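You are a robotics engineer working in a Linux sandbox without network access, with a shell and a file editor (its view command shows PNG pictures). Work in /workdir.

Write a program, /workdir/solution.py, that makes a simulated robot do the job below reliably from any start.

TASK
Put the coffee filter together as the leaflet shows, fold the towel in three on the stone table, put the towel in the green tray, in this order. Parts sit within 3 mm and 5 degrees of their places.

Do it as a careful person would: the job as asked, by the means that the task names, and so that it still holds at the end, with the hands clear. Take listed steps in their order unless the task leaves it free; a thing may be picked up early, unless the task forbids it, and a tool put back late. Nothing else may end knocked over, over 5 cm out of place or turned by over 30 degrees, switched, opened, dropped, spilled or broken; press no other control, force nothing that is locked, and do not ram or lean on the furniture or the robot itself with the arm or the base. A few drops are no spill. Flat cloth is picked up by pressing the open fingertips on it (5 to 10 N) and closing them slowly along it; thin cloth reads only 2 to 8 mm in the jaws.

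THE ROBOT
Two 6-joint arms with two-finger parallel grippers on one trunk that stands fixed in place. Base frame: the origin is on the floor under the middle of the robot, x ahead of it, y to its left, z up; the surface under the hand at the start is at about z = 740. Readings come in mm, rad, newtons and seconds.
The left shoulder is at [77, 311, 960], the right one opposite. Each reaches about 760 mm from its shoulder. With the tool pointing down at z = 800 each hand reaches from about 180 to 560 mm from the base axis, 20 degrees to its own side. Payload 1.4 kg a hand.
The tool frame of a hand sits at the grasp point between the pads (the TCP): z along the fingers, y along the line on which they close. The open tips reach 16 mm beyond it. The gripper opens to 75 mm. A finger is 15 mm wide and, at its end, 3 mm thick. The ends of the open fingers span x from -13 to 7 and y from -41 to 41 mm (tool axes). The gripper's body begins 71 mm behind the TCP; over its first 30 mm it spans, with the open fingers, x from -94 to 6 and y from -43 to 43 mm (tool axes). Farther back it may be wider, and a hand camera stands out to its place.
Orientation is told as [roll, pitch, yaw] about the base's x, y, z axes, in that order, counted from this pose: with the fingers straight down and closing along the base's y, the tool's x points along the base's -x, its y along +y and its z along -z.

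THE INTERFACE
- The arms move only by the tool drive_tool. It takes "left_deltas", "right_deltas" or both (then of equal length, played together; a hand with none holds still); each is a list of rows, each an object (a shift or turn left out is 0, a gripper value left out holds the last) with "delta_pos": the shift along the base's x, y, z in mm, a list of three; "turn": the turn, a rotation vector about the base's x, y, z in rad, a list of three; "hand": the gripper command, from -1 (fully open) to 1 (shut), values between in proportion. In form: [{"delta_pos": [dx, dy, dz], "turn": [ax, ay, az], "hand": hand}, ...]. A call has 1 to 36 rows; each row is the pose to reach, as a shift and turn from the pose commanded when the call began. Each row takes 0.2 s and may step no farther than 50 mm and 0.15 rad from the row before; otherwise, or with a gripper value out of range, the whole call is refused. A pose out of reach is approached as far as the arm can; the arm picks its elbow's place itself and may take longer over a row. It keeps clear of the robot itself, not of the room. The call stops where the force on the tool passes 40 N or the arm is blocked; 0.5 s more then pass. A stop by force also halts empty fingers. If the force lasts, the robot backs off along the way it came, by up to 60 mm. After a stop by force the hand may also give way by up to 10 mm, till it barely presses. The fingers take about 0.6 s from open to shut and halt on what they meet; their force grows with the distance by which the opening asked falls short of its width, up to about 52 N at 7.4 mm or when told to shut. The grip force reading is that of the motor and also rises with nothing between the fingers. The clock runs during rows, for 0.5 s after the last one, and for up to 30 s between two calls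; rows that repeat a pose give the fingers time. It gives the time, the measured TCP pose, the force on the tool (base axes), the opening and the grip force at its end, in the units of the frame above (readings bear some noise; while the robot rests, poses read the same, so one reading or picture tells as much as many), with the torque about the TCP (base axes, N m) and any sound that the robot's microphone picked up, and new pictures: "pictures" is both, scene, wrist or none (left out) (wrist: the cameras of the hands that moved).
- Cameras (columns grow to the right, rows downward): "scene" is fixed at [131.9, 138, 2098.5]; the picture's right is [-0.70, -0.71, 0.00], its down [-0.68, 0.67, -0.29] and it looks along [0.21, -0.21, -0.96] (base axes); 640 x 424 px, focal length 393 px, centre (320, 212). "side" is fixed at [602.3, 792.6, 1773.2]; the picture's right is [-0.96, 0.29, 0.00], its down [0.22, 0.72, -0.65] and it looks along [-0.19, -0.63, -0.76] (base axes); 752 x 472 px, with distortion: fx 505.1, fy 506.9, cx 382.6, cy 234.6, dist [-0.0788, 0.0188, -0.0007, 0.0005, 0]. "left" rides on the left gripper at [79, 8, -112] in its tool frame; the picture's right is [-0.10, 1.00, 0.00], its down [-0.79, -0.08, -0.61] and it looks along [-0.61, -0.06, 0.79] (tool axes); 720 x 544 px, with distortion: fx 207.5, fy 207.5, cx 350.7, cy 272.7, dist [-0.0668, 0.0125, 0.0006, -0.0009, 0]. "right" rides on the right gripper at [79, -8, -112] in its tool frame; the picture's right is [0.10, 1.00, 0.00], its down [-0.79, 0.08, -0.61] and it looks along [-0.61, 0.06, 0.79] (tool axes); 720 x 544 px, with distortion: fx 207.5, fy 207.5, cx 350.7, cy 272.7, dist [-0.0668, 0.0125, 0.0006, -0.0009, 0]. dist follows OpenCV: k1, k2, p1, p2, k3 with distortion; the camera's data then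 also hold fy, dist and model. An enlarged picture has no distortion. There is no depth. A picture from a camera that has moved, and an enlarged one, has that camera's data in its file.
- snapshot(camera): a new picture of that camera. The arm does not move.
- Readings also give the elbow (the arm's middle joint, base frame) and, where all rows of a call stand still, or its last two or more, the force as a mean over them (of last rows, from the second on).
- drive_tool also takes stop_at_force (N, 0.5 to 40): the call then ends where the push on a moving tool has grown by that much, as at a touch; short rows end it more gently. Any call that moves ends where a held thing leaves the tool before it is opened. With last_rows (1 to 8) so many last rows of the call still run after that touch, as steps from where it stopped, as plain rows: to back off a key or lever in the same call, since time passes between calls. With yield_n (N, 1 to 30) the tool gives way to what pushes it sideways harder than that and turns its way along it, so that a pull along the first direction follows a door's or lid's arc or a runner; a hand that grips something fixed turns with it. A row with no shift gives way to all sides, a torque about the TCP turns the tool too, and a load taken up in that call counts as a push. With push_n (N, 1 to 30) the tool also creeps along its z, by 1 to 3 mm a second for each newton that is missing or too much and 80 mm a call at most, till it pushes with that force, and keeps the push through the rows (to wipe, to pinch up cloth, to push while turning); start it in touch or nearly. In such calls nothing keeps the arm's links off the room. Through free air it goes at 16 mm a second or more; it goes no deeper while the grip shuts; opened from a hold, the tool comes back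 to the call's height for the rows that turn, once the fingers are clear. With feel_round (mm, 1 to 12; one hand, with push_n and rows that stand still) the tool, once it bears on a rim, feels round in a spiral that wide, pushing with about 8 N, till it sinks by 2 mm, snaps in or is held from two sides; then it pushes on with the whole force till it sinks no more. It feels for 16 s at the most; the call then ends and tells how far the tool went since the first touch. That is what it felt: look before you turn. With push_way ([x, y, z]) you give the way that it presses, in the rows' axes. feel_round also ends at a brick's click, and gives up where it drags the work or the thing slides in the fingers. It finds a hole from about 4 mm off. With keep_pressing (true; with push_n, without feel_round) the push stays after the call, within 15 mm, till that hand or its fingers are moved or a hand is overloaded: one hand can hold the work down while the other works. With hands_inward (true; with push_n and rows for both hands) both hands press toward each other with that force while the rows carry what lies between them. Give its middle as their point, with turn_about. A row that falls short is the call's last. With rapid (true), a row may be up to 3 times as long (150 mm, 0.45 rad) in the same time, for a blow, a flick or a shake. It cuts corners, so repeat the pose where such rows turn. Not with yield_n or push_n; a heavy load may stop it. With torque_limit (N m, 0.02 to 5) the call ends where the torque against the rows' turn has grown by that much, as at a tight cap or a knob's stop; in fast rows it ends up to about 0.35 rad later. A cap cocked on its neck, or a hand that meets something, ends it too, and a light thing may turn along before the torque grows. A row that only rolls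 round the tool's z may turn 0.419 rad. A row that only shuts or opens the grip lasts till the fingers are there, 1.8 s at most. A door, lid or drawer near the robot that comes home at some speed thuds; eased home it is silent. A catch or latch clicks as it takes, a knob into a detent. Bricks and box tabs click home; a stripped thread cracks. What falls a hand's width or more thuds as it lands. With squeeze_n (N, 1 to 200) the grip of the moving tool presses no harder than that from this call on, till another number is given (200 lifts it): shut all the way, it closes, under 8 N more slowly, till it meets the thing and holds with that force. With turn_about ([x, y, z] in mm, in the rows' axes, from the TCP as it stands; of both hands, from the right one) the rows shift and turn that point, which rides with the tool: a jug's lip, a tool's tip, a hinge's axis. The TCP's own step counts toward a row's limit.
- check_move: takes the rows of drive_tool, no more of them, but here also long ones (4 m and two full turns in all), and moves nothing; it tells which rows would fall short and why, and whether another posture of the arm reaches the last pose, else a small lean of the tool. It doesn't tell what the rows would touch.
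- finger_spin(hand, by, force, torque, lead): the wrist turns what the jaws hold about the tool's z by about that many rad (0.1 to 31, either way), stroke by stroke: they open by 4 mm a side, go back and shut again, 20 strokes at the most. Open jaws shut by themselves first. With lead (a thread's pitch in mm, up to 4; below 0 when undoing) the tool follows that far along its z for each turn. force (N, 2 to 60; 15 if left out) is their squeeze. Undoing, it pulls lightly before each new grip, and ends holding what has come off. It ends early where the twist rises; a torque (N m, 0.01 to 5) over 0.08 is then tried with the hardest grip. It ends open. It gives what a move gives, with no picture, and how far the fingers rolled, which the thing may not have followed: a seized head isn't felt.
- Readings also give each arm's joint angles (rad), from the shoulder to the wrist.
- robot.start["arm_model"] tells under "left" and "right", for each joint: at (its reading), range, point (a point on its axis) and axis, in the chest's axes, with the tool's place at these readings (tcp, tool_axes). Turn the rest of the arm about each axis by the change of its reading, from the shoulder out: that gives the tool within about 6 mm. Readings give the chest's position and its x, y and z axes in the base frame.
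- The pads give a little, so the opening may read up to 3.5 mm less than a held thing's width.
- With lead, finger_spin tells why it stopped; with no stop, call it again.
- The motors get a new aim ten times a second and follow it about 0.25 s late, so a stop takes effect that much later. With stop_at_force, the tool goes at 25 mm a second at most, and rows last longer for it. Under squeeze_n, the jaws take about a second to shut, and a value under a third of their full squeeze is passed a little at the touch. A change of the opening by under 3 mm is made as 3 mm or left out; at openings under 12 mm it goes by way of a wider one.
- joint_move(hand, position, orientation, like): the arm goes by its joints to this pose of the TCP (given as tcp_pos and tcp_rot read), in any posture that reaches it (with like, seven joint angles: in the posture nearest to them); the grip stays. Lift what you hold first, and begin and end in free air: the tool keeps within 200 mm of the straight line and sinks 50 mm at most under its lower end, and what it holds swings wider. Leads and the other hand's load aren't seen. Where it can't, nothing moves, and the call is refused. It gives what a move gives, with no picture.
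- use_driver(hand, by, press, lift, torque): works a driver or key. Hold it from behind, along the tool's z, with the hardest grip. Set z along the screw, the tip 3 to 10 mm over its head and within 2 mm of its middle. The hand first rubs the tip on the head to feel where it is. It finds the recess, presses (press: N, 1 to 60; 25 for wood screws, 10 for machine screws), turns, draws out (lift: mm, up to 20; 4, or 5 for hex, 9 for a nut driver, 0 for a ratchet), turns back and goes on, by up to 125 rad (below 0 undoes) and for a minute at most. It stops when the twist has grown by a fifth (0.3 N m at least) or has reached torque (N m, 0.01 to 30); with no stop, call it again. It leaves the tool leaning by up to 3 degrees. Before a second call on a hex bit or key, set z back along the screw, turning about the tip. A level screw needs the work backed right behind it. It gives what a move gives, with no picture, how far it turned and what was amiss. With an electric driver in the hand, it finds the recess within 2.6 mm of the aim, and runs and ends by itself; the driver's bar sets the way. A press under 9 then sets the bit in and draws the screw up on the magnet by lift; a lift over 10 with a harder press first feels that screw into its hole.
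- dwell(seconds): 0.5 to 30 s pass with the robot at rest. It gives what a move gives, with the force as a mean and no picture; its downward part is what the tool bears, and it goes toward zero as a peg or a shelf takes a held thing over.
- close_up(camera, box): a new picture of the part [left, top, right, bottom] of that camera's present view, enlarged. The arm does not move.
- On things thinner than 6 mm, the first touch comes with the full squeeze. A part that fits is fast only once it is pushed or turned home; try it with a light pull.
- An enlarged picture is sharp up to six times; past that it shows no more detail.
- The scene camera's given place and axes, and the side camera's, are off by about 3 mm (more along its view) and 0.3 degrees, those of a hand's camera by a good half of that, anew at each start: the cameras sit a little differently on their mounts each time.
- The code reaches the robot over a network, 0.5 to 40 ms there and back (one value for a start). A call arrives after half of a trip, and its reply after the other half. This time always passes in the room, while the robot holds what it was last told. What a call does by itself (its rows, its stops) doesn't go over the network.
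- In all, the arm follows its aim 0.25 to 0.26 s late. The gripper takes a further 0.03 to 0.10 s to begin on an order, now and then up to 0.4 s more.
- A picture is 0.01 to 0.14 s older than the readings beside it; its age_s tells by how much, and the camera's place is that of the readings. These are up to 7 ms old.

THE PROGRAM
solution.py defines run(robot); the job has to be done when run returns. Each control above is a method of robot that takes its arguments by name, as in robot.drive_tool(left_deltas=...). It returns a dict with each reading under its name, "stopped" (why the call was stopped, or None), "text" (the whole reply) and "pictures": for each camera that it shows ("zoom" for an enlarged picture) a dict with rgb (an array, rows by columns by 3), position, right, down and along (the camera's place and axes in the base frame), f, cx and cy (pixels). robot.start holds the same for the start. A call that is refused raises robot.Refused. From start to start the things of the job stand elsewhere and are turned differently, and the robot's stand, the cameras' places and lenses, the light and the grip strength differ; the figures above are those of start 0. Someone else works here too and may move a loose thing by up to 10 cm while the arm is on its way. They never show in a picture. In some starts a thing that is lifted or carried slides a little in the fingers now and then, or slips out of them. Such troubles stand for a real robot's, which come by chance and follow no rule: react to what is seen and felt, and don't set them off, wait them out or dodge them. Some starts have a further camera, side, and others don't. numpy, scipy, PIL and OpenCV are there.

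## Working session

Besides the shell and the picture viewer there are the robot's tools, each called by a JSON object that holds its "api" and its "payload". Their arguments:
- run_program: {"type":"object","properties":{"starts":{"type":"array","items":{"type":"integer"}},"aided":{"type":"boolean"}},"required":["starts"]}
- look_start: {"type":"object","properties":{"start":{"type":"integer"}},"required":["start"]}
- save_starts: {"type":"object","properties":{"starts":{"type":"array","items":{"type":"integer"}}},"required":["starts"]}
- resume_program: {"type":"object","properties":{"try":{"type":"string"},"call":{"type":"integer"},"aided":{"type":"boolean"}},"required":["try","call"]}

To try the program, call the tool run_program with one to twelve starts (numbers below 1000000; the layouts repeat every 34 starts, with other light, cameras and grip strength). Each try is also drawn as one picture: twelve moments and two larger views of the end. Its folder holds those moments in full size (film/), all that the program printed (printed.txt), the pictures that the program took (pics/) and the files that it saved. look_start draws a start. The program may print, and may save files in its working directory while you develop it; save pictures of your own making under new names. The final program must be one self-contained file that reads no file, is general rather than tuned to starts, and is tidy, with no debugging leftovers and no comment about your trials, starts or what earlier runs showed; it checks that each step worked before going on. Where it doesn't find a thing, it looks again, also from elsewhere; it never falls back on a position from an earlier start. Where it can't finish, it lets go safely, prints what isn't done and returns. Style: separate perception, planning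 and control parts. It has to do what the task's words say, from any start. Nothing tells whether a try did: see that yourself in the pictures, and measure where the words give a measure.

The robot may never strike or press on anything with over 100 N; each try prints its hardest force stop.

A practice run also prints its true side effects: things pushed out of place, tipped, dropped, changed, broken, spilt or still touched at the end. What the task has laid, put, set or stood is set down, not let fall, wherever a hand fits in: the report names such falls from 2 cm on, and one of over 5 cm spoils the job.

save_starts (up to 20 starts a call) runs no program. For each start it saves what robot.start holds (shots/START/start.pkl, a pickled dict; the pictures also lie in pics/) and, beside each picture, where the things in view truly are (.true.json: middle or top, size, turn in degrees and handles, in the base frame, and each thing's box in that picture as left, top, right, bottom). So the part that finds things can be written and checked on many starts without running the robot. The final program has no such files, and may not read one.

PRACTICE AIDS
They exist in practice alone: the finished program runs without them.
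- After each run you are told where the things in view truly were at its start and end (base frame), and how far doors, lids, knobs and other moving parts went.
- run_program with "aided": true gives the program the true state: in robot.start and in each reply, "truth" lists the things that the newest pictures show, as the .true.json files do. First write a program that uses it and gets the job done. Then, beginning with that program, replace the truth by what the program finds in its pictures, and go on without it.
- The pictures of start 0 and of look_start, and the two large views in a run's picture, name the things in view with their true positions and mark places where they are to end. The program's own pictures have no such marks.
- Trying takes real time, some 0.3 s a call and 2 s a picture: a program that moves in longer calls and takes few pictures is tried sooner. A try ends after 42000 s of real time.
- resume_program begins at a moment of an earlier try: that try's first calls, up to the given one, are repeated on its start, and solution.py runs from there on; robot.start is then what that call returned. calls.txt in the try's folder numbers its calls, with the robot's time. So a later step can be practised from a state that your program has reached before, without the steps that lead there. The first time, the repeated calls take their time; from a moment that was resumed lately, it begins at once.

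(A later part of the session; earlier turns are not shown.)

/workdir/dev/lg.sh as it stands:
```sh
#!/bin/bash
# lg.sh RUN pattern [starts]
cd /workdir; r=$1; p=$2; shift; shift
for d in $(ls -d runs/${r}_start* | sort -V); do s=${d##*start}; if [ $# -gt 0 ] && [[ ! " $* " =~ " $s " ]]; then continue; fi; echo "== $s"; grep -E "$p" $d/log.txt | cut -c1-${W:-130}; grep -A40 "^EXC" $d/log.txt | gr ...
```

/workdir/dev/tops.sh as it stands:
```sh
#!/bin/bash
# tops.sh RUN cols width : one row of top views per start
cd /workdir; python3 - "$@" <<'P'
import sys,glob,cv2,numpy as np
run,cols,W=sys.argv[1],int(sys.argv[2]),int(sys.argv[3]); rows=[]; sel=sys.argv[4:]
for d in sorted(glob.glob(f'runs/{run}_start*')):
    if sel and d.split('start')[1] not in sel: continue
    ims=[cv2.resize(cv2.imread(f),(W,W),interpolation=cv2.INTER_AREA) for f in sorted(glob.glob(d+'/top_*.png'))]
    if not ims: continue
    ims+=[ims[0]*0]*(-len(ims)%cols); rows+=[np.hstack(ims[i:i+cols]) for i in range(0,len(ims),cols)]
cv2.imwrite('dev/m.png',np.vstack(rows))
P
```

```bash
cd /workdir; ./dev/tops.sh 028 8 240 0 2 4 12; W=170 dev/lg.sh 028 'PINCH|HANG|SPREAD|TROUBLE|LAY' 0 2 4 12
```

```text
== 0
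PINCH #55 left tip b42 w48 r0.05 op 7.0 tilt 0.24 err [ 6.4 -3.4  7.5]
HANG #59 est 309 true 310 {'left': (3, 74, 6.2)}
PINCH #69 right tip b42 w48 r0.05 op 2.9 tilt 0.13 err [2.1 3.7 1.2]
HANG #73 est 456 true 429 {'left': (0, 363, 0.8), 'right': (1, 23, 2.6)}
PINCH #80 left tip b41 w48 r0.05 op 2.6 tilt 0.13 err [ 2.5 -4.4  2.8]
SPREAD #87 370 433 {'left': (3, 16, 2.6), 'right': (1, 18, 2.9)} [(414, 0.9), (438, 1.9)] hang 201 of 281
LAY #91 fling -129 span 433 open 0.55 far [ -63 -153] edge 183 hem [252] corners 3
SPREAD #96 433 445 {'left': (3, 15, 2.6), 'right': (1, 19, 2.9)} [(431, 1.2), (450, 1.9)] hang 196 of 247
LAY #99 slow None span 445 open 0.55 far [ -66 -142] edge 179 hem [249] corners 2
PINCH #106 left flat b49 w42 r0.05 op 0.0 tilt 0.60 err [11.9  0.6  7.2]
PINCH #112 left flat b49 w42 r0.05 op 0.0 tilt 0.66 err [25.2  0.5  6.8]
HANG #119 est 454 true 428 {'right': (1, 22, 2.6)}
PINCH #126 left flat b48 w42 r0.05 op 2.6 tilt 0.11 err [-0.1  0.4  3.1]
SPREAD #133 370 432 {'left': (3, 13, 2.3), 'right': (1, 18, 2.9)} [(416, 1.9), (437, 2.6)] hang 222 of 280
LAY #137 fling -130 span 432 open 0.47 far [-115 -121] edge 113 hem [] corners 0
SPREAD #142 432 444 {'left': (3, 13, 2.3), 'right': (1, 18, 2.9)} [(429, 0.9), (449, 2.6)] hang 214 of 250
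LAY #146 fast 130 span 444 open 0.52 far [ -63 -104] edge 137 hem [256] corners 2
PINCH #153 left flat b48 w42 r0.05 op 0.0 tilt 0.64 err [17.6 -2.1  6. ]
PINCH #158 left flat b48 w42 r0.05 op 2.3 tilt 0.63 err [17.9 -1.6  5.8]
SPREAD #165 205 231 {'left': (0, 40, 2.6), 'right': (1, 21, 2.9)} [(226, 3.0), (236, 4.5)] hang 367 of 405
LAY #169 slow None span 231 open 0.66 far [ 12 -61] edge 284 hem [282] corners 2
SPREAD #175 231 233 {'left': (0, 41, 2.6), 'right': (1, 21, 2.9)} [(232, 3.0), (238, 4.9)] hang 368 of 406
LAY #180 shake None span 233 open 0.67 far [  9 -57] edge 284 hem [284] corners 2
SPREAD #185 233 228 {'left': (0, 41, 2.6), 'right': (1, 20, 2.9)} [(233, 3.2)] hang 370 of 405
LAY #189 fling -130 span 228 open 0.62 far [-15 -80] edge 285 hem [284] corners 2
SPREAD #195 228 232 {'left': (0, 40, 2.6), 'right': (1, 20, 2.9)} [(228, 2.3), (237, 4.3)] hang 370 of 405
LAY #199 fast 129 span 232 open 0.6 far [-22 -75] edge 285 hem [284] corners 2
run>run>run>from_table>dev_sv>    if self.rig.robot.t>DEV.get('limit',1e9): raise SystemError('time')>SystemError: time>
== 2
PINCH #55 right tip b40 w48 r0.11 op 1.9 tilt 0.16 err [ 1.1  3.5 -2.8]
HANG #59 est 403 true 402 {'right': (1, 23, 1.9)}
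PINCH #65 left tip b37 w48 r0.11 op 2.5 tilt 0.16 err [ 1.5  1.  -0.7]
SPREAD #73 323 398 {'left': (3, 30, 2.5), 'right': (1, 36, 1.9)} [(386, 2.7), (403, 6.2)] hang 226 of 314
LAY #77 fling -130 span 398 open 0.62 far [ -39 -248] edge 320 hem [] corners 1
SPREAD #81 398 390 {'left': (3, 31, 2.5), 'right': (1, 50, 1.9)} [(395, 4.0)] hang 235 of 265
LAY #84 slow None span 390 open 0.64 far [ -27 -219] edge 216 hem [] corners 1
PINCH #92 left flat b50 w42 r0.11 op 1.2 tilt 0.52 err [11.5  0.9 -1.3]
SPREAD #101 205 279 {'left': (0, 29, 1.6), 'right': (1, 51, 2.2)} [(265, 2.4), (284, 5.6)] hang 335 of 406
LAY #105 shake None span 279 open 0.72 far [17  3] edge 287 hem [280] corners 2
SPREAD #110 279 284 {'left': (0, 32, 1.6), 'right': (1, 54, 2.8)} [(277, 1.7), (289, 4.0)] hang 325 of 354
LAY #114 fast 129 span 284 open 0.7 far [ 5 -7] edge 286 hem [280] corners 2
SPREAD #118 284 277 {'left': (0, 25, 1.2), 'right': (1, 54, 2.5)} [(282, 3.3)] hang 333 of 348
LAY #122 fling -130 span 277 open 0.68 far [ -6 -16] edge 287 hem [281] corners 2
SPREAD #127 277 284 {'left': (0, 30, 1.6), 'right': (1, 53, 2.5)} [(275, 2.7), (289, 3.5)] hang 325 of 356
LAY #130 slow None span 284 open 0.74 far [24 14] edge 287 hem [281] corners 2
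PINCH #136 right flat b46 w42 r0.11 op 0.0 tilt 0.13 err [ 0.3 -6.  -4.4]
PINCH #141 right flat b46 w42 r0.11 op 0.0 tilt 0.12 err [ 1.  -9.4 -2.9]
HANG #148 est 424 true 463 {'left': (0, 37, 1.2)}
PINCH #157 right flat b47 w42 r0.11 op 6.5 tilt 0.15 err [ 4.  -3.4 -1.4]
SPREAD #166 344 433 {'left': (0, 33, 1.2), 'right': (2, 17, 1.6)} [(415, -0.7), (438, 0.9)] hang 226 of 299
LAY #169 slow None span 433 open 0.39 far [-102 -144] edge 106 hem [] corners 2
SPREAD #174 433 447 {'left': (0, 31, 1.2), 'right': (2, 16, 1.9)} [(433, 0.9), (452, 1.2)] hang 217 of 247
LAY #178 fling -130 span 447 open 0.38 far [-127 -129] edge 112 hem [] corners 3
PINCH #185 left flat b48 w42 r0.11 op 1.9 tilt 0.24 err [ 3.1  0.7 -0.8]
SPREAD #194 205 302 {'left': (3, 34, 1.9)} [(266, 2.3), (307, 0.2)] hang 383 of 402
HANG #199 est 406 true 436 {'left': (3, 32, 1.9)}
PINCH #208 right tip b41 w48 r0.11 op 2.5 tilt 0.15 err [-2.4  1.8 -0.9]
SPREAD #217 326 430 {'left': (3, 32, 1.9), 'right': (1, 26, 2.5)} [(418, 2.2), (435, 2.6)] hang 201 of 311
LAY #220 slow None span 430 open 0.4 far [-101 -204] edge 131 hem [] corners 1
SPREAD #225 430 437 {'left': (3, 31, 1.9), 'right': (1, 26, 2.5)} [(427, 2.8), (442, 3.5)] hang 197 of 247
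LAY #229 fling -130 span 437 open 0.39 far [-127 -235] edge 270 hem [] corners 1
PINCH #236 left flat b52 w42 r0.11 op 0.0 tilt 0.20 err [ 2.1  1.3 -1.5]
PINCH #240 left flat b52 w42 r0.11 op 1.6 tilt 0.19 err [ 1.3 -1.3  0.1]
run>run>run>dev_g>    if J.rig.robot.t>DEV.get('limit',1e9)+60: raise SystemError('time')>SystemError: time>
== 4
PINCH #55 left tip b29 w62 r0.00 op 8.0 tilt 0.11 err [ 1.1 -1.  -2. ]
HANG #59 est 196 true 186 {'left': (3, 30, 3.6)}
PINCH #69 right tip b53 w48 r0.08 op 2.7 tilt 0.14 err [1.3 2.3 1.3]
HANG #73 est 469 true 425 {'right': (1, 14, 2.5)}
PINCH #80 left tip b43 w48 r0.08 op 2.1 tilt 0.14 err [ 0.6 -4.1 -0.4]
SPREAD #87 370 433 {'left': (3, 28, 2.1), 'right': (1, 18, 2.5)} [(415, 0.9), (438, 1.1)] hang 203 of 280
LAY #90 slow None span 433 open 0.56 far [ -38 -126] edge 191 hem [] corners 1
TROUBLE #90 the hands have no room to lay the towel run>from_both_hands>stretch>go>first_fit
PINCH #100 left flat b49 w42 r0.08 op 2.1 tilt 0.14 err [ 2.5 -0.6 -0.4]
HANG #104 est 435 true 418 {'left': (3, 31, 1.9)}
PINCH #112 right tip b54 w48 r0.08 op 2.5 tilt 0.14 err [ 1.3  1.4 -0.5]
SPREAD #120 355 441 {'left': (3, 30, 1.9), 'right': (1, 22, 2.5)} [(426, 1.0), (446, 0.8)] hang 208 of 291
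LAY #124 fling -130 span 441 open 0.54 far [ -29 -109] edge 188 hem [] corners 2
SPREAD #128 441 435 {'left': (3, 28, 1.9), 'right': (1, 22, 2.5)} [(440, 0.9)] hang 210 of 244
LAY #131 slow None span 435 open 0.55 far [-12 -66] edge 165 hem [] corners 4
PINCH #138 left flat b49 w42 r0.08 op 2.3 tilt 0.71 err [14.2  1.5  2.3]
SPREAD #144 205 211 {'left': (0, 13, 2.3), 'right': (1, 21, 2.5)} [(206, 0.5), (216, 4.3)] hang 369 of 407
LAY #148 fast 90 span 211 open 0.59 far [-25 -81] edge 285 hem [280] corners 2
SPREAD #154 211 214 {'left': (0, 12, 2.3), 'right': (1, 22, 2.5)} [(213, 2.8), (219, 4.5)] hang 370 of 409
LAY #158 fling -130 span 214 open 0.61 far [ -19 -101] edge 286 hem [278] corners 2
SPREAD #164 214 216 {'left': (0, 12, 2.3), 'right': (1, 21, 2.5)} [(216, 2.6), (221, 6.0)] hang 363 of 407
LAY #168 slow None span 216 open 0.65 far [  3 -72] edge 287 hem [279] corners 2
SPREAD #173 216 213 {'left': (0, 13, 2.3), 'right': (1, 21, 2.5)} [(218, 4.4)] hang 367 of 408
LAY #178 shake None span 213 open 0.62 far [ -3 -73] edge 278 hem [277] corners 2
run>run>run>from_table>dev_sv>    if self.rig.robot.t>DEV.get('limit',1e9): raise SystemError('time')>SystemError: time>
== 12
PINCH #56 left end b55 w48 r0.05 op 2.0 tilt 0.11 err [ 2.8 -0.8 -2.5]
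PINCH #56 right end b55 w48 r0.05 op 1.6 tilt 0.14 err [ 0.9 12.4  2.7]
SPREAD #70 205 407 {'left': (3, 32, 2.3), 'right': (1, 33, 1.6)} [(393, 1.3), (412, 3.6)] hang 204 of 404
LAY #74 fast 89 span 407 open 0.46 far [ -51 -246] edge 254 hem [] corners 1
SPREAD #79 407 417 {'left': (3, 29, 2.3), 'right': (1, 5, 1.6)} [(405, 2.3), (422, 4.2)] hang 208 of 258
LAY #83 fling -129 span 417 open 0.37 far [ -92 -243] edge 212 hem [] corners 1
PINCH #90 left flat b50 w42 r0.05 op 0.0 tilt 0.13 err [ 0.7 -1.3 -1.3]
PINCH #95 left flat b50 w42 r0.05 op 0.0 tilt 0.13 err [ 1.1 -4.1 -0.9]
HANG #102 est 453 true 402 {'right': (1, 6, 1.6)}
PINCH #112 left flat b48 w42 r0.05 op 4.3 tilt 0.07 err [-5.8 -1.2  3.3]
SPREAD #120 370 432 {'left': (3, 13, 2.0), 'right': (1, 13, 1.6)} [(417, 0.9), (437, 1.7)] hang 208 of 282
LAY #124 fast 89 span 432 open 0.54 far [ -35 -137] edge 135 hem [259] corners 2
SPREAD #129 432 445 {'left': (3, 13, 2.0), 'right': (1, 22, 1.6)} [(431, 0.5), (450, 2.2)] hang 205 of 248
LAY #133 fling -130 span 445 open 0.55 far [ -35 -236] edge 237 hem [] corners 2
PINCH #140 left flat b50 w42 r0.05 op 2.3 tilt 0.23 err [ 3.6 -4.1 -1.3]
SPREAD #148 205 246 {'left': (0, 10, 2.3), 'right': (1, 20, 2.0)} [(244, 2.8), (251, 5.7)] hang 333 of 410
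LAY #153 shake None span 246 open 0.6 far [ 10 -32] edge 264 hem [] corners 1
SPREAD #158 246 242 {'left': (0, 10, 2.3), 'right': (1, 22, 1.6)} [(247, 3.6)] hang 332 of 391
LAY #162 fast 130 span 242 open 0.61 far [-14 -17] edge 284 hem [283] corners 2
SPREAD #168 242 243 {'left': (0, 11, 2.3), 'right': (1, 22, 2.0)} [(241, 1.9), (248, 4.3)] hang 331 of 396
LAY #172 slow None span 243 open 0.67 far [13 -2] edge 283 hem [283] corners 2
SPREAD #178 243 244 {'left': (0, 11, 2.3), 'right': (1, 21, 2.0)} [(243, 2.0), (249, 4.8)] hang 332 of 395
LAY #182 fling -129 span 244 open 0.61 far [-20 -25] edge 282 hem [282] corners 2
run>run>run>from_table>stop>    def stop(self,hem): raise SystemError('done')>SystemError: done>
```

View /workdir/dev/m.png

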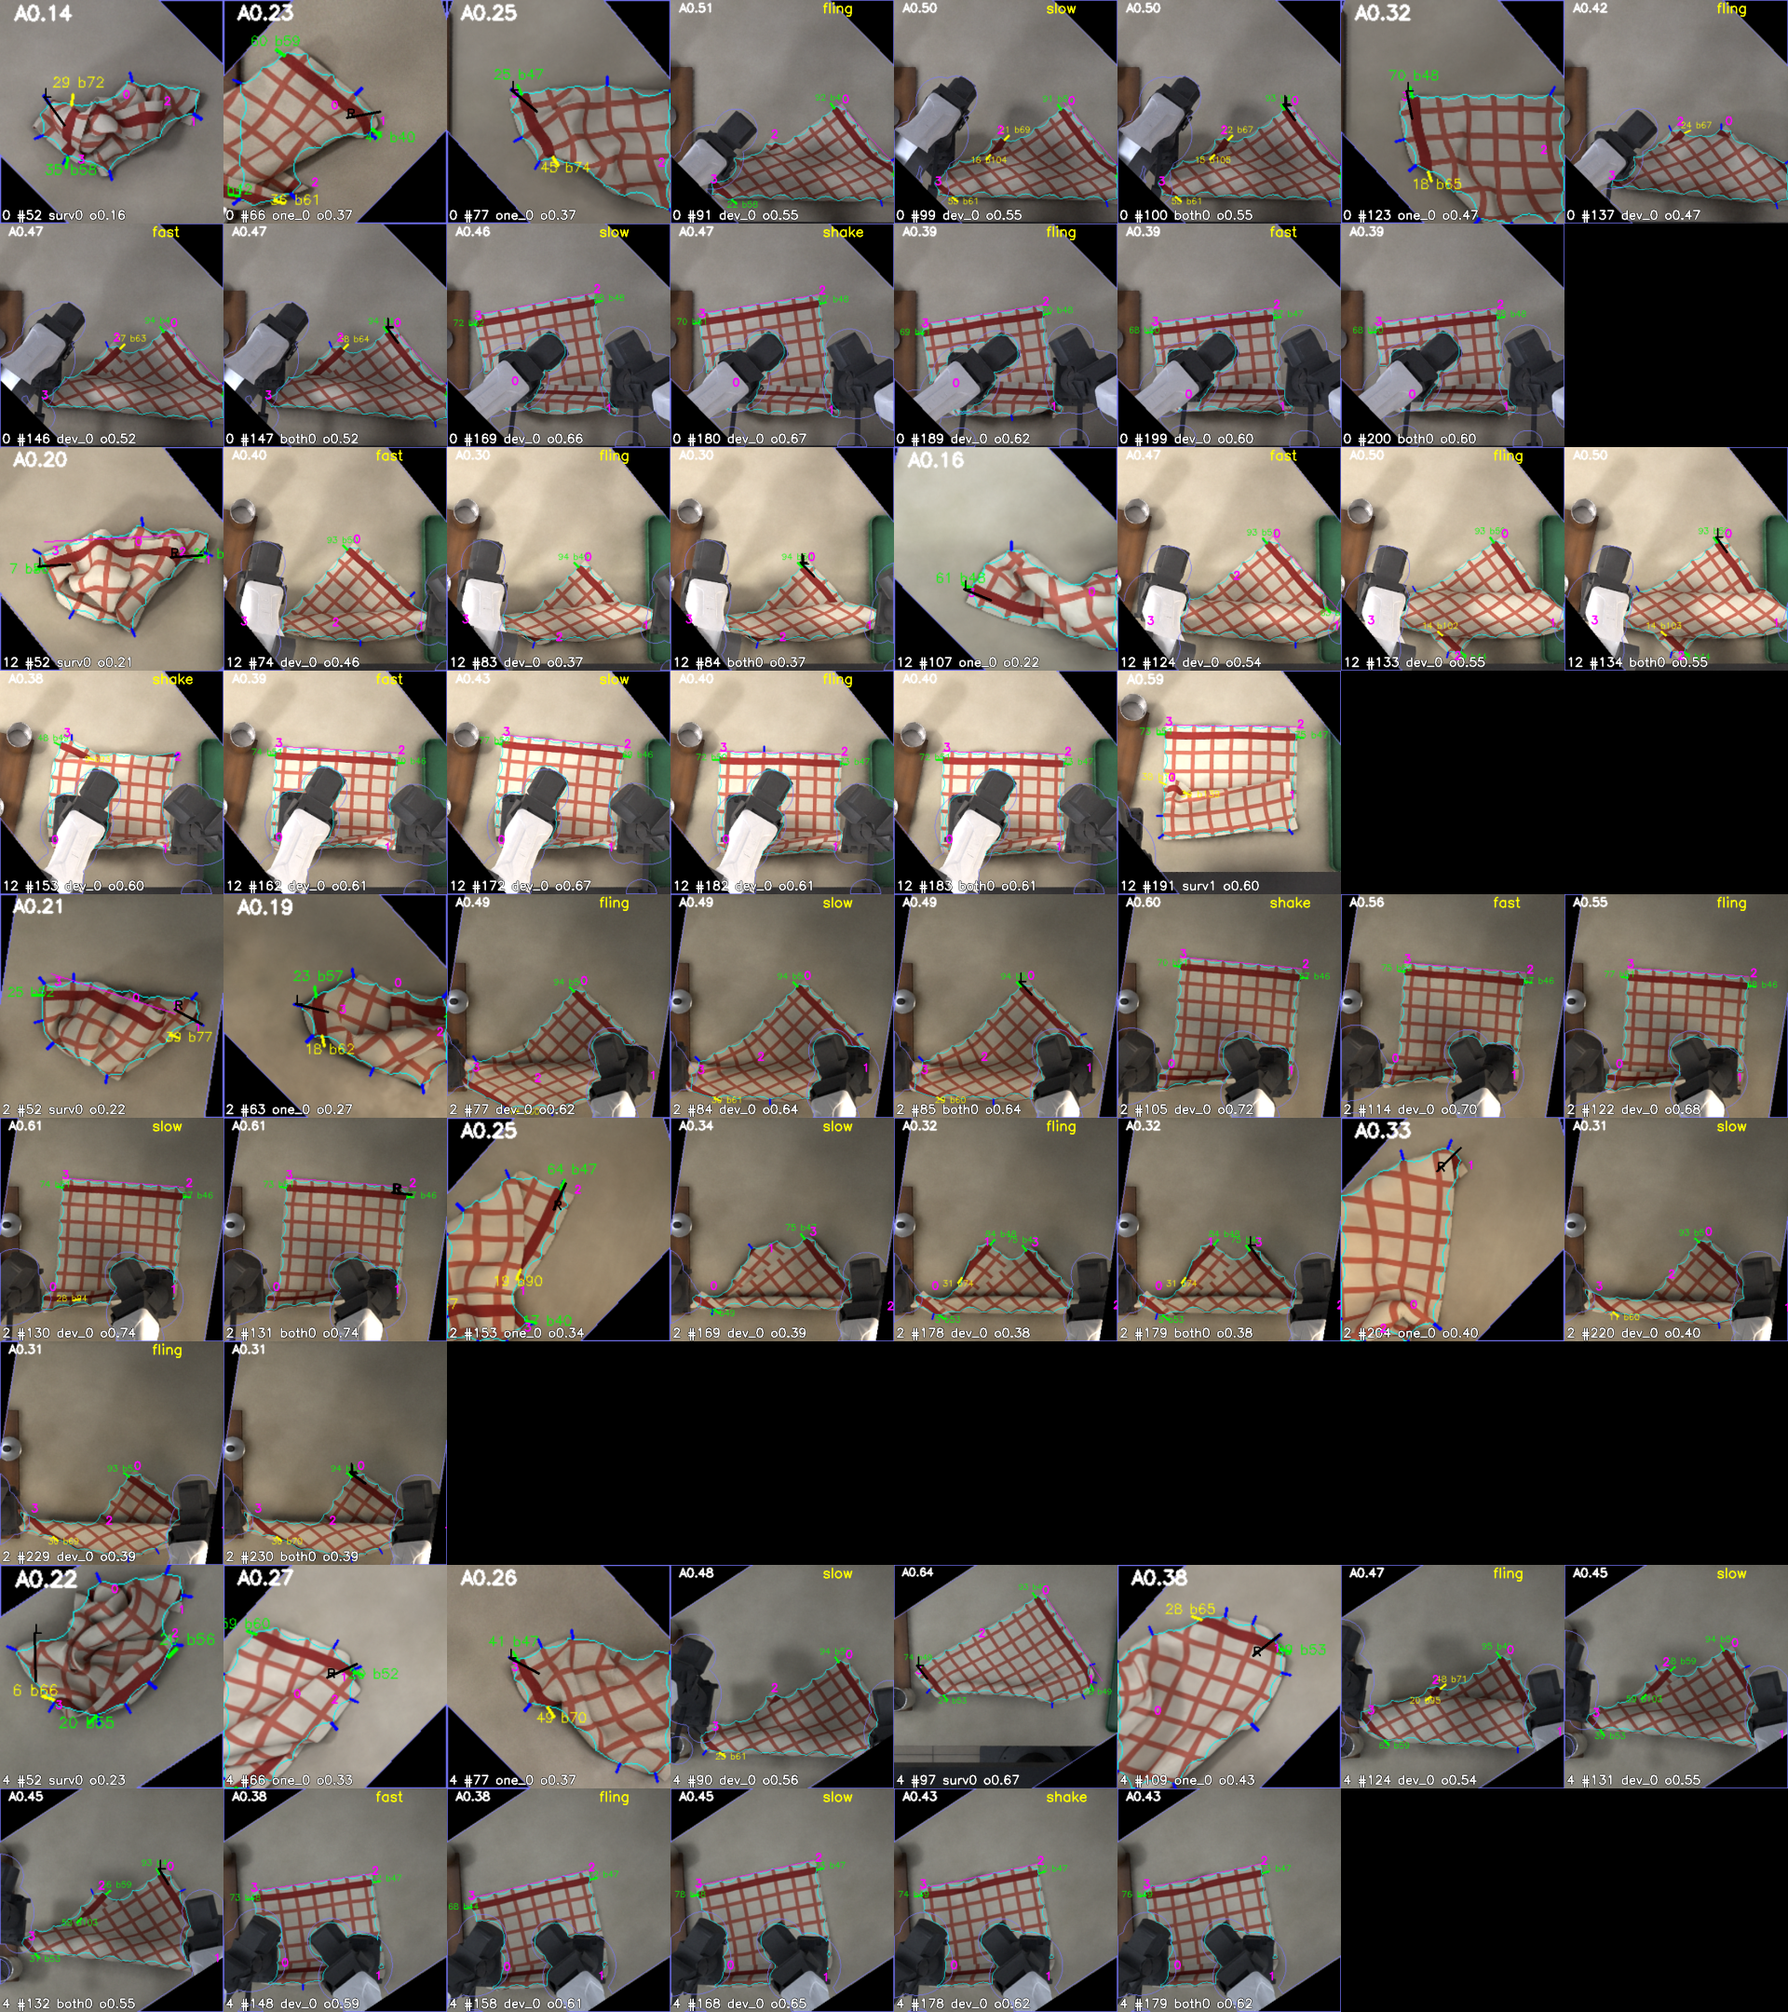

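```bash
cd /workdir; ./dev/tops.sh 028 9 200 1 9 10; W=140 dev/lg.sh 028 'PINCH|HANG|SPREAD|TROUBLE' 1 9 10 | cut -c1-110
```

```text
== 1
PINCH #55 left tip b37 w48 r0.08 op 2.5 tilt 0.15 err [ 3.  -8.8  1.9]
HANG #59 est 336 true 305 {'left': (3, 67, 2.3)}
PINCH #71 right tip b31 w62 r0.00 op 4.4 tilt 0.08 err [-3.5  0.9 -1.5]
HANG #75 est 372 true 360 {'right': (1, 15, 4.2)}
TROUBLE #80 the towel's lower end cannot be taken run>from_one_hand
PINCH #94 left flat b55 w42 r0.08 op 4.9 tilt 0.10 err [-6.3 -3.6  1.9]
PINCH #94 right end b55 w48 r0.08 op 6.9 tilt 0.13 err [ 3.1 -4.   0.5]
TROUBLE #94 the hands have no room to lay the towel run>from_both_hands>stretch>go>first_fit
PINCH #102 left flat b48 w42 r0.08 op 45.2 tilt 0.13 err [-0.3  2.8 44.1]
PINCH #106 left flat b48 w42 r0.08 op 45.2 tilt 0.11 err [-2.  -6.8 43.2]
PINCH #115 left tip b38 w48 r0.08 op 2.6 tilt 0.39 err [ 7.1 -3.3  5.4]
HANG #119 est 376 true 376 {'left': (3, 67, 2.5)}
PINCH #127 right tip b52 w48 r0.08 op 2.5 tilt 0.12 err [ 0.2 -3.2 -3.7]
SPREAD #136 296 374 {'left': (3, 77, 2.7), 'right': (0, 19, 2.3)} [(367, 1.7), (379, 3.5)] hang 143 of 336
SPREAD #144 374 380 {'left': (3, 82, 2.9), 'right': (0, 19, 2.5)} [(370, 1.0), (385, 3.8)] hang 142 of 278
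HANG #156 est 403 true 360 {'right': (0, 19, 2.3)}
PINCH #164 left tip b41 w48 r0.08 op 2.0 tilt 0.15 err [ 1.8 -5.9  3.1]
SPREAD #172 323 365 {'left': (2, 44, 2.1), 'right': (0, 19, 2.6)} [(361, 1.8), (370, 7.6)] hang 187 of 315
SPREAD #180 365 360 {'left': (2, 43, 2.0), 'right': (0, 18, 2.5)} [(365, 3.4)] hang 194 of 285
PINCH #189 left end b58 w48 r0.08 op 2.9 tilt 0.13 err [-1.  -0.1  1.3]
SPREAD #202 205 372 {'left': (3, 55, 3.0), 'right': (0, 20, 2.6)} [(365, 2.6), (377, 6.6)] hang 121 of 406
SPREAD #211 372 373 {'left': (3, 62, 3.1), 'right': (0, 18, 2.6)} [(368, 2.8), (378, 7.2)] hang 115 of 279
run>run>run>dev_g>    if J.rig.robot.t>DEV.get('limit',1e9)+60: raise SystemError('time')>SystemError: time>
== 9
PINCH #55 left tip b24 w62 r0.00 op 2.8 tilt 0.21 err [ 2.8 -1.6 -1.6]
HANG #59 est 375 true 398 {'left': (1, 32, 2.8)}
TROUBLE #64 the towel's lower end cannot be taken run>from_one_hand
PINCH #74 left flat b51 w42 r0.05 op 2.5 tilt 0.12 err [ 0.6 -2.1 -0.2]
HANG #78 est 411 true 448 {'left': (3, 21, 2.5)}
PINCH #88 right tip b45 w48 r0.05 op 3.2 tilt 0.12 err [-2.3  4.3 -3.2]
SPREAD #98 331 432 {'left': (3, 15, 2.5), 'right': (1, 10, 3.5)} [(420, 2.9), (437, 4.0)] hang 171 of 307
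SPREAD #107 432 437 {'left': (3, 14, 2.5), 'right': (1, 8, 3.5)} [(429, 2.9), (442, 5.5)] hang 166 of 248
PINCH #117 left flat b48 w42 r0.05 op 0.0 tilt 0.35 err [1.7 8.8 0.2]
PINCH #122 left flat b48 w42 r0.05 op 0.0 tilt 0.36 err [-0.2  4.8  1.1]
HANG #129 est 397 true 400 {'right': (1, 12, 3.7)}
PINCH #136 left tip b29 w62 r0.00 op 3.7 tilt 0.10 err [  1.1 -10.2  -4.2]
SPREAD #144 317 393 {'left': (3, 20, 3.7), 'right': (1, 10, 3.7)} [(380, 2.8), (398, 5.7)] hang 173 of 319
SPREAD #153 393 397 {'left': (3, 20, 3.7), 'right': (1, 9, 3.7)} [(390, 2.9), (402, 5.8)] hang 171 of 268
PINCH #164 right end b47 w48 r0.05 op 2.3 tilt 0.12 err [-1.8 -7.6  0.2]
SPREAD #175 205 331 {'left': (3, 19, 3.7), 'right': (1, 59, 2.3)} [(319, 2.3), (336, 3.3)] hang 198 of 406
SPREAD #183 331 336 {'left': (3, 20, 3.7), 'right': (1, 69, 2.3)} [(329, 2.3), (341, 4.5)] hang 171 of 308
HANG #195 est 372 true 349 {'right': (1, 52, 2.3)}
PINCH #203 left tip b38 w48 r0.05 op 3.0 tilt 0.11 err [-0.3 -6.2 -0.6]
SPREAD #211 292 347 {'left': (3, 9, 3.2), 'right': (1, 64, 2.3)} [(334, 1.1), (352, 4.1)] hang 198 of 340
SPREAD #220 347 353 {'left': (3, 7, 3.2), 'right': (1, 70, 2.3)} [(344, 1.9), (358, 5.5)] hang 191 of 296
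PINCH #230 right flat b50 w42 r0.05 op 0.0 tilt 0.10 err [-0.5  9.7 -2.4]
PINCH #235 right flat b50 w42 r0.05 op 0.0 tilt 0.11 err [ 3.3  7.4 -2.5]
run>run>run>dev_g>    if J.rig.robot.t>DEV.get('limit',1e9)+60: raise SystemError('time')>SystemError: time>
== 10
PINCH #55 left tip b37 w48 r0.08 op 4.9 tilt 0.13 err [-1.5 -3.1  1.2]
HANG #59 est 382 true 374 {'left': (3, 10, 4.7)}
PINCH #68 right tip b45 w48 r0.08 op 2.6 tilt 0.13 err [ 0.1  0.8 -1.2]
SPREAD #76 302 383 {'left': (3, 8, 4.9), 'right': (1, 9, 2.6)} [(368, 2.7), (388, 3.6)] hang 154 of 332
SPREAD #85 383 390 {'left': (3, 7, 4.9), 'right': (1, 10, 2.6)} [(380, 3.0), (395, 4.2)] hang 153 of 275
PINCH #96 left flat b51 w42 r0.08 op 2.1 tilt 0.15 err [ 1.4 -5.3  2.7]
SPREAD #103 205 231 {'left': (0, 28, 1.8), 'right': (1, 8, 2.6)} [(227, 1.7), (236, 3.8)] hang 340 of 408
SPREAD #114 231 234 {'left': (0, 28, 2.1), 'right': (1, 8, 2.6)} [(229, 1.8), (239, 3.6)] hang 336 of 408
SPREAD #124 234 234 {'left': (0, 28, 2.1), 'right': (1, 9, 2.6)} [(232, 3.0), (239, 6.0)] hang 339 of 408
SPREAD #133 234 228 {'left': (0, 27, 1.8), 'right': (1, 9, 2.6)} [(233, 3.4)] hang 334 of 406
PINCH #149 right flat b40 w42 r0.08 op 1.8 tilt 0.15 err [ 2.4  0.5 -3. ]
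HANG #153 est 457 true 455 {'right': (2, 26, 1.8)}
PINCH #162 left tip b26 w62 r0.00 op 9.1 tilt 0.10 err [-0.6 -4.8  2.6]
SPREAD #169 370 403 {'left': (0, 37, 3.1), 'right': (2, 29, 1.8)} [(390, 2.0), (408, 3.9)] hang 174 of 281
SPREAD #178 403 411 {'left': (0, 37, 3.4), 'right': (2, 28, 1.8)} [(401, 2.3), (416, 4.4)] hang 173 of 262
PINCH #188 left end b54 w48 r0.08 op 6.8 tilt 0.11 err [0.4 7.9 2.2]
SPREAD #192 205 304 {'right': (2, 24, 1.8)} [] hang 107 of 108
HANG #197 est 498 true 454 {'right': (2, 22, 1.8)}
PINCH #206 left tip b26 w62 r0.00 op 3.4 tilt 0.09 err [-1.8 -2.7  1.9]
SPREAD #213 370 403 {'left': (0, 41, 3.4), 'right': (2, 26, 1.8)} [(389, 2.2), (408, 3.4)] hang 157 of 281
SPREAD #222 403 410 {'left': (0, 40, 3.4), 'right': (2, 26, 1.8)} [(400, 2.4), (415, 4.3)] hang 160 of 263
run>run>run>dev_g>    if J.rig.robot.t>DEV.get('limit',1e9)+60: raise SystemError('time')>SystemError: time>
```

View /workdir/dev/m.png

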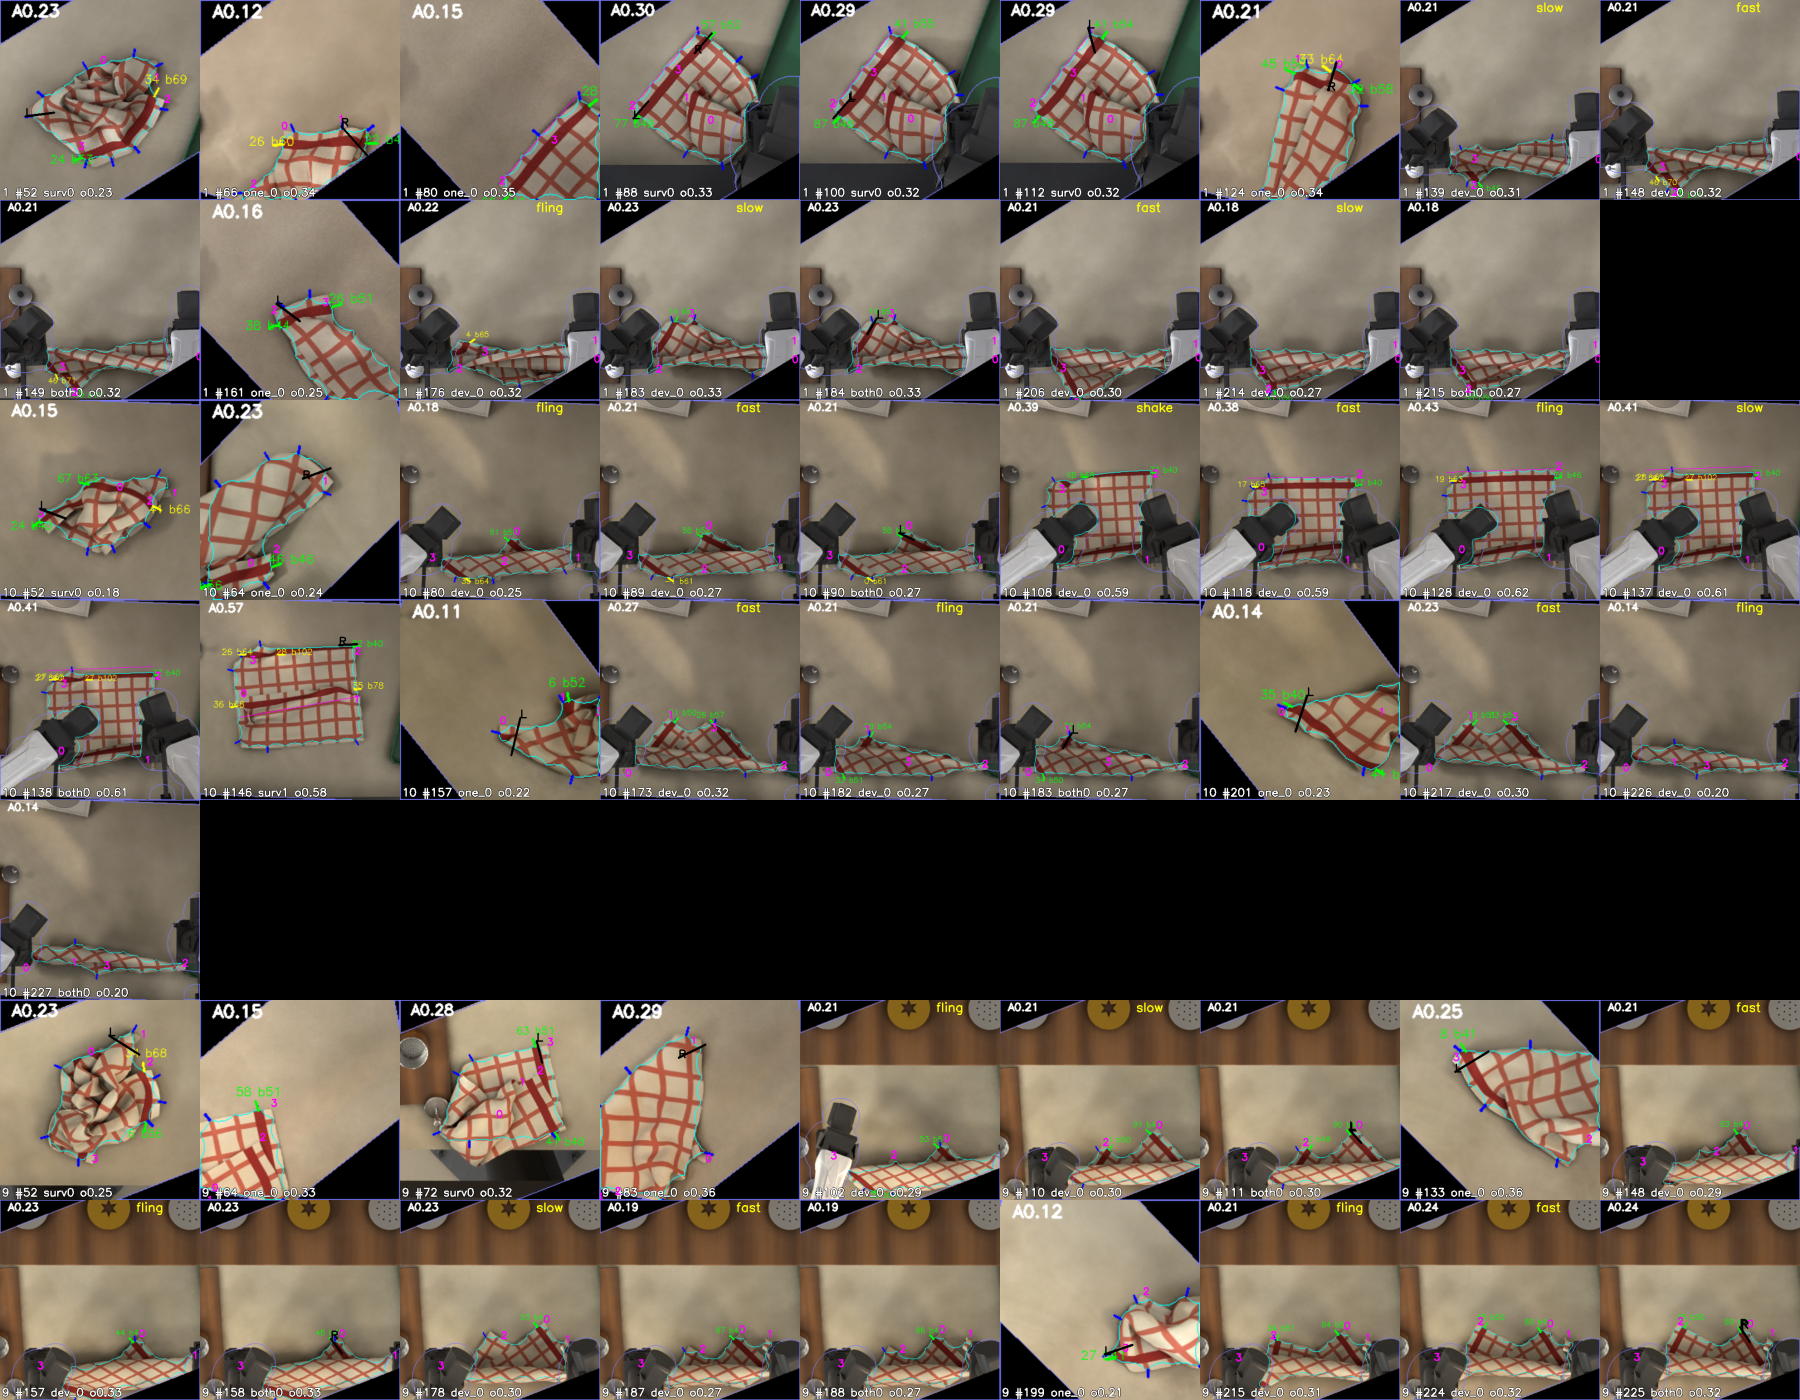

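```bash
cd /workdir; grep -B3 -E "^PINCH #(136|141|185) " runs/028_start2/log.txt | cut -c1-260; cat dev/vis.py dev/fl.py | cut -c1-220 | head -60
```

```text
#134 t=194/688 r[13] [532.7, -190.7, 771.1] F[0.0, 0.0, 1.4] op 42.5 
#135 t=194/691 r[1] [536.2, -191.0, 768.5] F[6.7, 1.4, -0.7] op 42.5 
#136 t=198/705 r[10] [537.2, -197.3, 756.6] F[-0.8, -2.4, 6.9] op 0.0 {'push_n': 7.0, 'push_way': [0, 0, -1], 'squeeze_n': 15.0}
PINCH #136 right flat b46 w42 r0.11 op 0.0 tilt 0.13 err [ 0.3 -6.  -4.4]
--
#139 t=204/733 r[9] [537.5, -187.9, 772.3] F[-0.2, -0.8, 1.8] op 42.2 
#140 t=205/736 r[1] [538.4, -186.9, 769.0] F[-2.3, 0.0, 1.5] op 42.2 
#141 t=208/751 r[10] [537.1, -195.6, 756.6] F[-3.4, -4.7, 8.0] op 0.0 {'push_n': 7.0, 'push_way': [0, 0, -1], 'squeeze_n': 15.0}
PINCH #141 right flat b46 w42 r0.11 op 0.0 tilt 0.12 err [ 1.  -9.4 -2.9]
--
#183 t=269/1014 l[17] [396.4, -83.2, 766.5] F[-1.3, 2.0, 2.2] op 42.2 
#184 t=270/1017 l[1] [403.7, -86.3, 767.3] F[-1.1, -0.3, 0.1] op 42.2 
#185 t=274/1037 l[10] [405.5, -87.7, 758.1] F[-4.8, 5.4, 7.8] op 1.9 {'push_n': 7.0, 'push_way': [0, 0, -1], 'squeeze_n': 15.0}
PINCH #185 left flat b48 w42 r0.11 op 1.9 tilt 0.24 err [ 3.1  0.7 -0.8]
def draw_cloth(c,view,tag='',size=None):
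    im=np.clip(sample(view.rgb,c.grid.pixels(view,742))*1.4,0,255).astype(np.uint8); n=c.grid.count
    for m,col in ((c.hidden,(120,120,255)),(c.mask,(0,255,255))): cv2.drawContours(im,cv2.findContours(m.astype(np.uint8),cv2.RETR_LIST,cv2.CHAIN_APPROX_NONE)[0],-1,col,1)
    im=im[::-1,::-1].copy()
    P=lambda p:tuple(int(round(n-1-a)) for a in c.grid.cells(p))
    for e in c.tips: cv2.line(im,P(e.point),P(e.point+e.outward*12),(0,0,255),2)
    for s in c.stripes:
      for e in s.ends:
        col=(0,255,0) if e in c.corners else (255,255,0); cv2.line(im,P(e.point),P(e.point+e.outward*15),col,2)
        cv2.putText(im,'%d b%d'%(e.corner*100,e.breadth),P(e.point+e.outward*25+[0,30]),0,.42,col,1)
    for h in c.hems: cv2.line(im,P(h.frame.point(0,-h.frame.width/2)),P(h.frame.point(0,h.frame.width/2)),(255,0,255),1)
    cv2.putText(im,'%s A%.2f'%(tag,c.area/380/280),(4,18),0,.6,(255,255,255),2)
    return im,P
TN={'cup':'plain filter cup','chamber':'pierced filter chamber','plunger':'filter plunger','lid':'filter lid'}
_track=Sight.track; FD={'ims':{},'J':None}
def track(self,guess,*a,**kw):
    p=_track(self,guess,*a,**kw); J=FD['J']; spy=J.rig.robot; n=spy.n; view=self.view
    if n not in FD['ims']: FD['ims']={n:np.clip(view.rgb*1.4,0,255).astype(np.uint8),'k':0}; FD['rec']=[]
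    im=FD['ims'][n]; k=FD['ims']['k']; FD['ims']['k']+=1
    for q,col in ((guess,(255,255,0)),(p,(0,255,0) if p.seen>.3 else (255,0,0))):
        R=turn_onto(UP,q.axis)
        for u in view.project(q.centre+at(heading(np.arange(0,6.28,.2))*q.kind.radius,0)@R.T): cv2.circle(im,(int(u[0]),int(u[1])),2,col,-1)
    cv2.putText(im,'%d #%d %s %.2f t%.1f'%(start_no(),n,p.kind.name,p.seen,np.degrees(p.tilt)),(5,58+28*k),0,.9,(255,255,255),2); cv2.imwrite('p_%03d.jpg'%n,im[...,::-1])
    t=spy.truth.get(TN[p.kind.name]); e=p.point(p.kind.height/2)-t['centre']-toff(J.bench) if t else None
    if p.seen>.25 or a[0]<10: print('TRACK #%d'%n,p.kind.name,'seen %.2f'%p.seen,'moved',p.centre-guess.centre,'tilt %.1f/%s'%(np.degrees(p.tilt),t and t['tilt']),'err',e)
    FD['rec'].append((guess,a,p))
    if FD.get('save'): pickle.dump((view,J.bench.table_colours[J.side],FD['rec'],dict(spy.truth),toff(J.bench),J.arm.pose),open('p_%03d.pkl'%n,'wb'))
    return p
Sight.track=track
def note(J,tag,x=0,side=False):
    T=J.rig.robot.truth
    if not T: return
    c=np.array(T[TN['cup']]['centre']); 
    if side: side_view(J.rig.robot,c+[0,0,60],70); cv2.imwrite('s_%03d.png'%J.rig.robot.n,J.rig.robot.last['pictures']['zoom']['rgb'][...,::-1])
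    else: J.rig.robot.snapshot(camera=J.side)
    c=np.array(T[TN['cup']]['centre'])
    print('NOTE #%d'%J.rig.robot.n,tag,np.round(x,1),{n[:3]:((np.array(T[TN[n]]['centre'])-c).astype(int).tolist(),T[TN[n]]['tilt']) for n in TN if n!='cup' and TN[n] in T and norm((np.array(T[TN[n]]['centre'])-c)[:2])<3
def logged(cls,name):
    f=getattr(cls,name)
    def g(s,*a,**k):
        r=f(s,*a,**k); print('STEP',name,[getattr(getattr(x,'kind',x),'name','') for x in a[:1]],r if isinstance(r,(bool,np.bool_)) else '','built',s.built,[k.name for k in s.loose]); return r
    setattr(cls,name,g)
for _n in ('survey','add','relocate','leave','in_place'): logged(FilterJob,_n)
_knob=Sight.shows_knob
def shows_knob(self,p):
    r=_knob(self,p); n=FD['J'].rig.robot.n; pickle.dump((self.view,FD['J'].bench.table_colours[FD['J'].side],p),open('k_%03d.pkl'%n,'wb')); print('STEP knob',r); return r
Sight.shows_knob=shows_knob
for _n in ('slip_on','lower_into'):
    def _w(f,n=_n):
        def g(J,*a):
            h,u=f(J,*a)
            note(J,n,-99 if h is None or u is None else (J.placed(h).point(0)-u.point(h.kind.seat-u.kind.seat))); return h,u
        return g
    setattr(FilterJob,_n,_w(getattr(FilterJob,_n)))
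```

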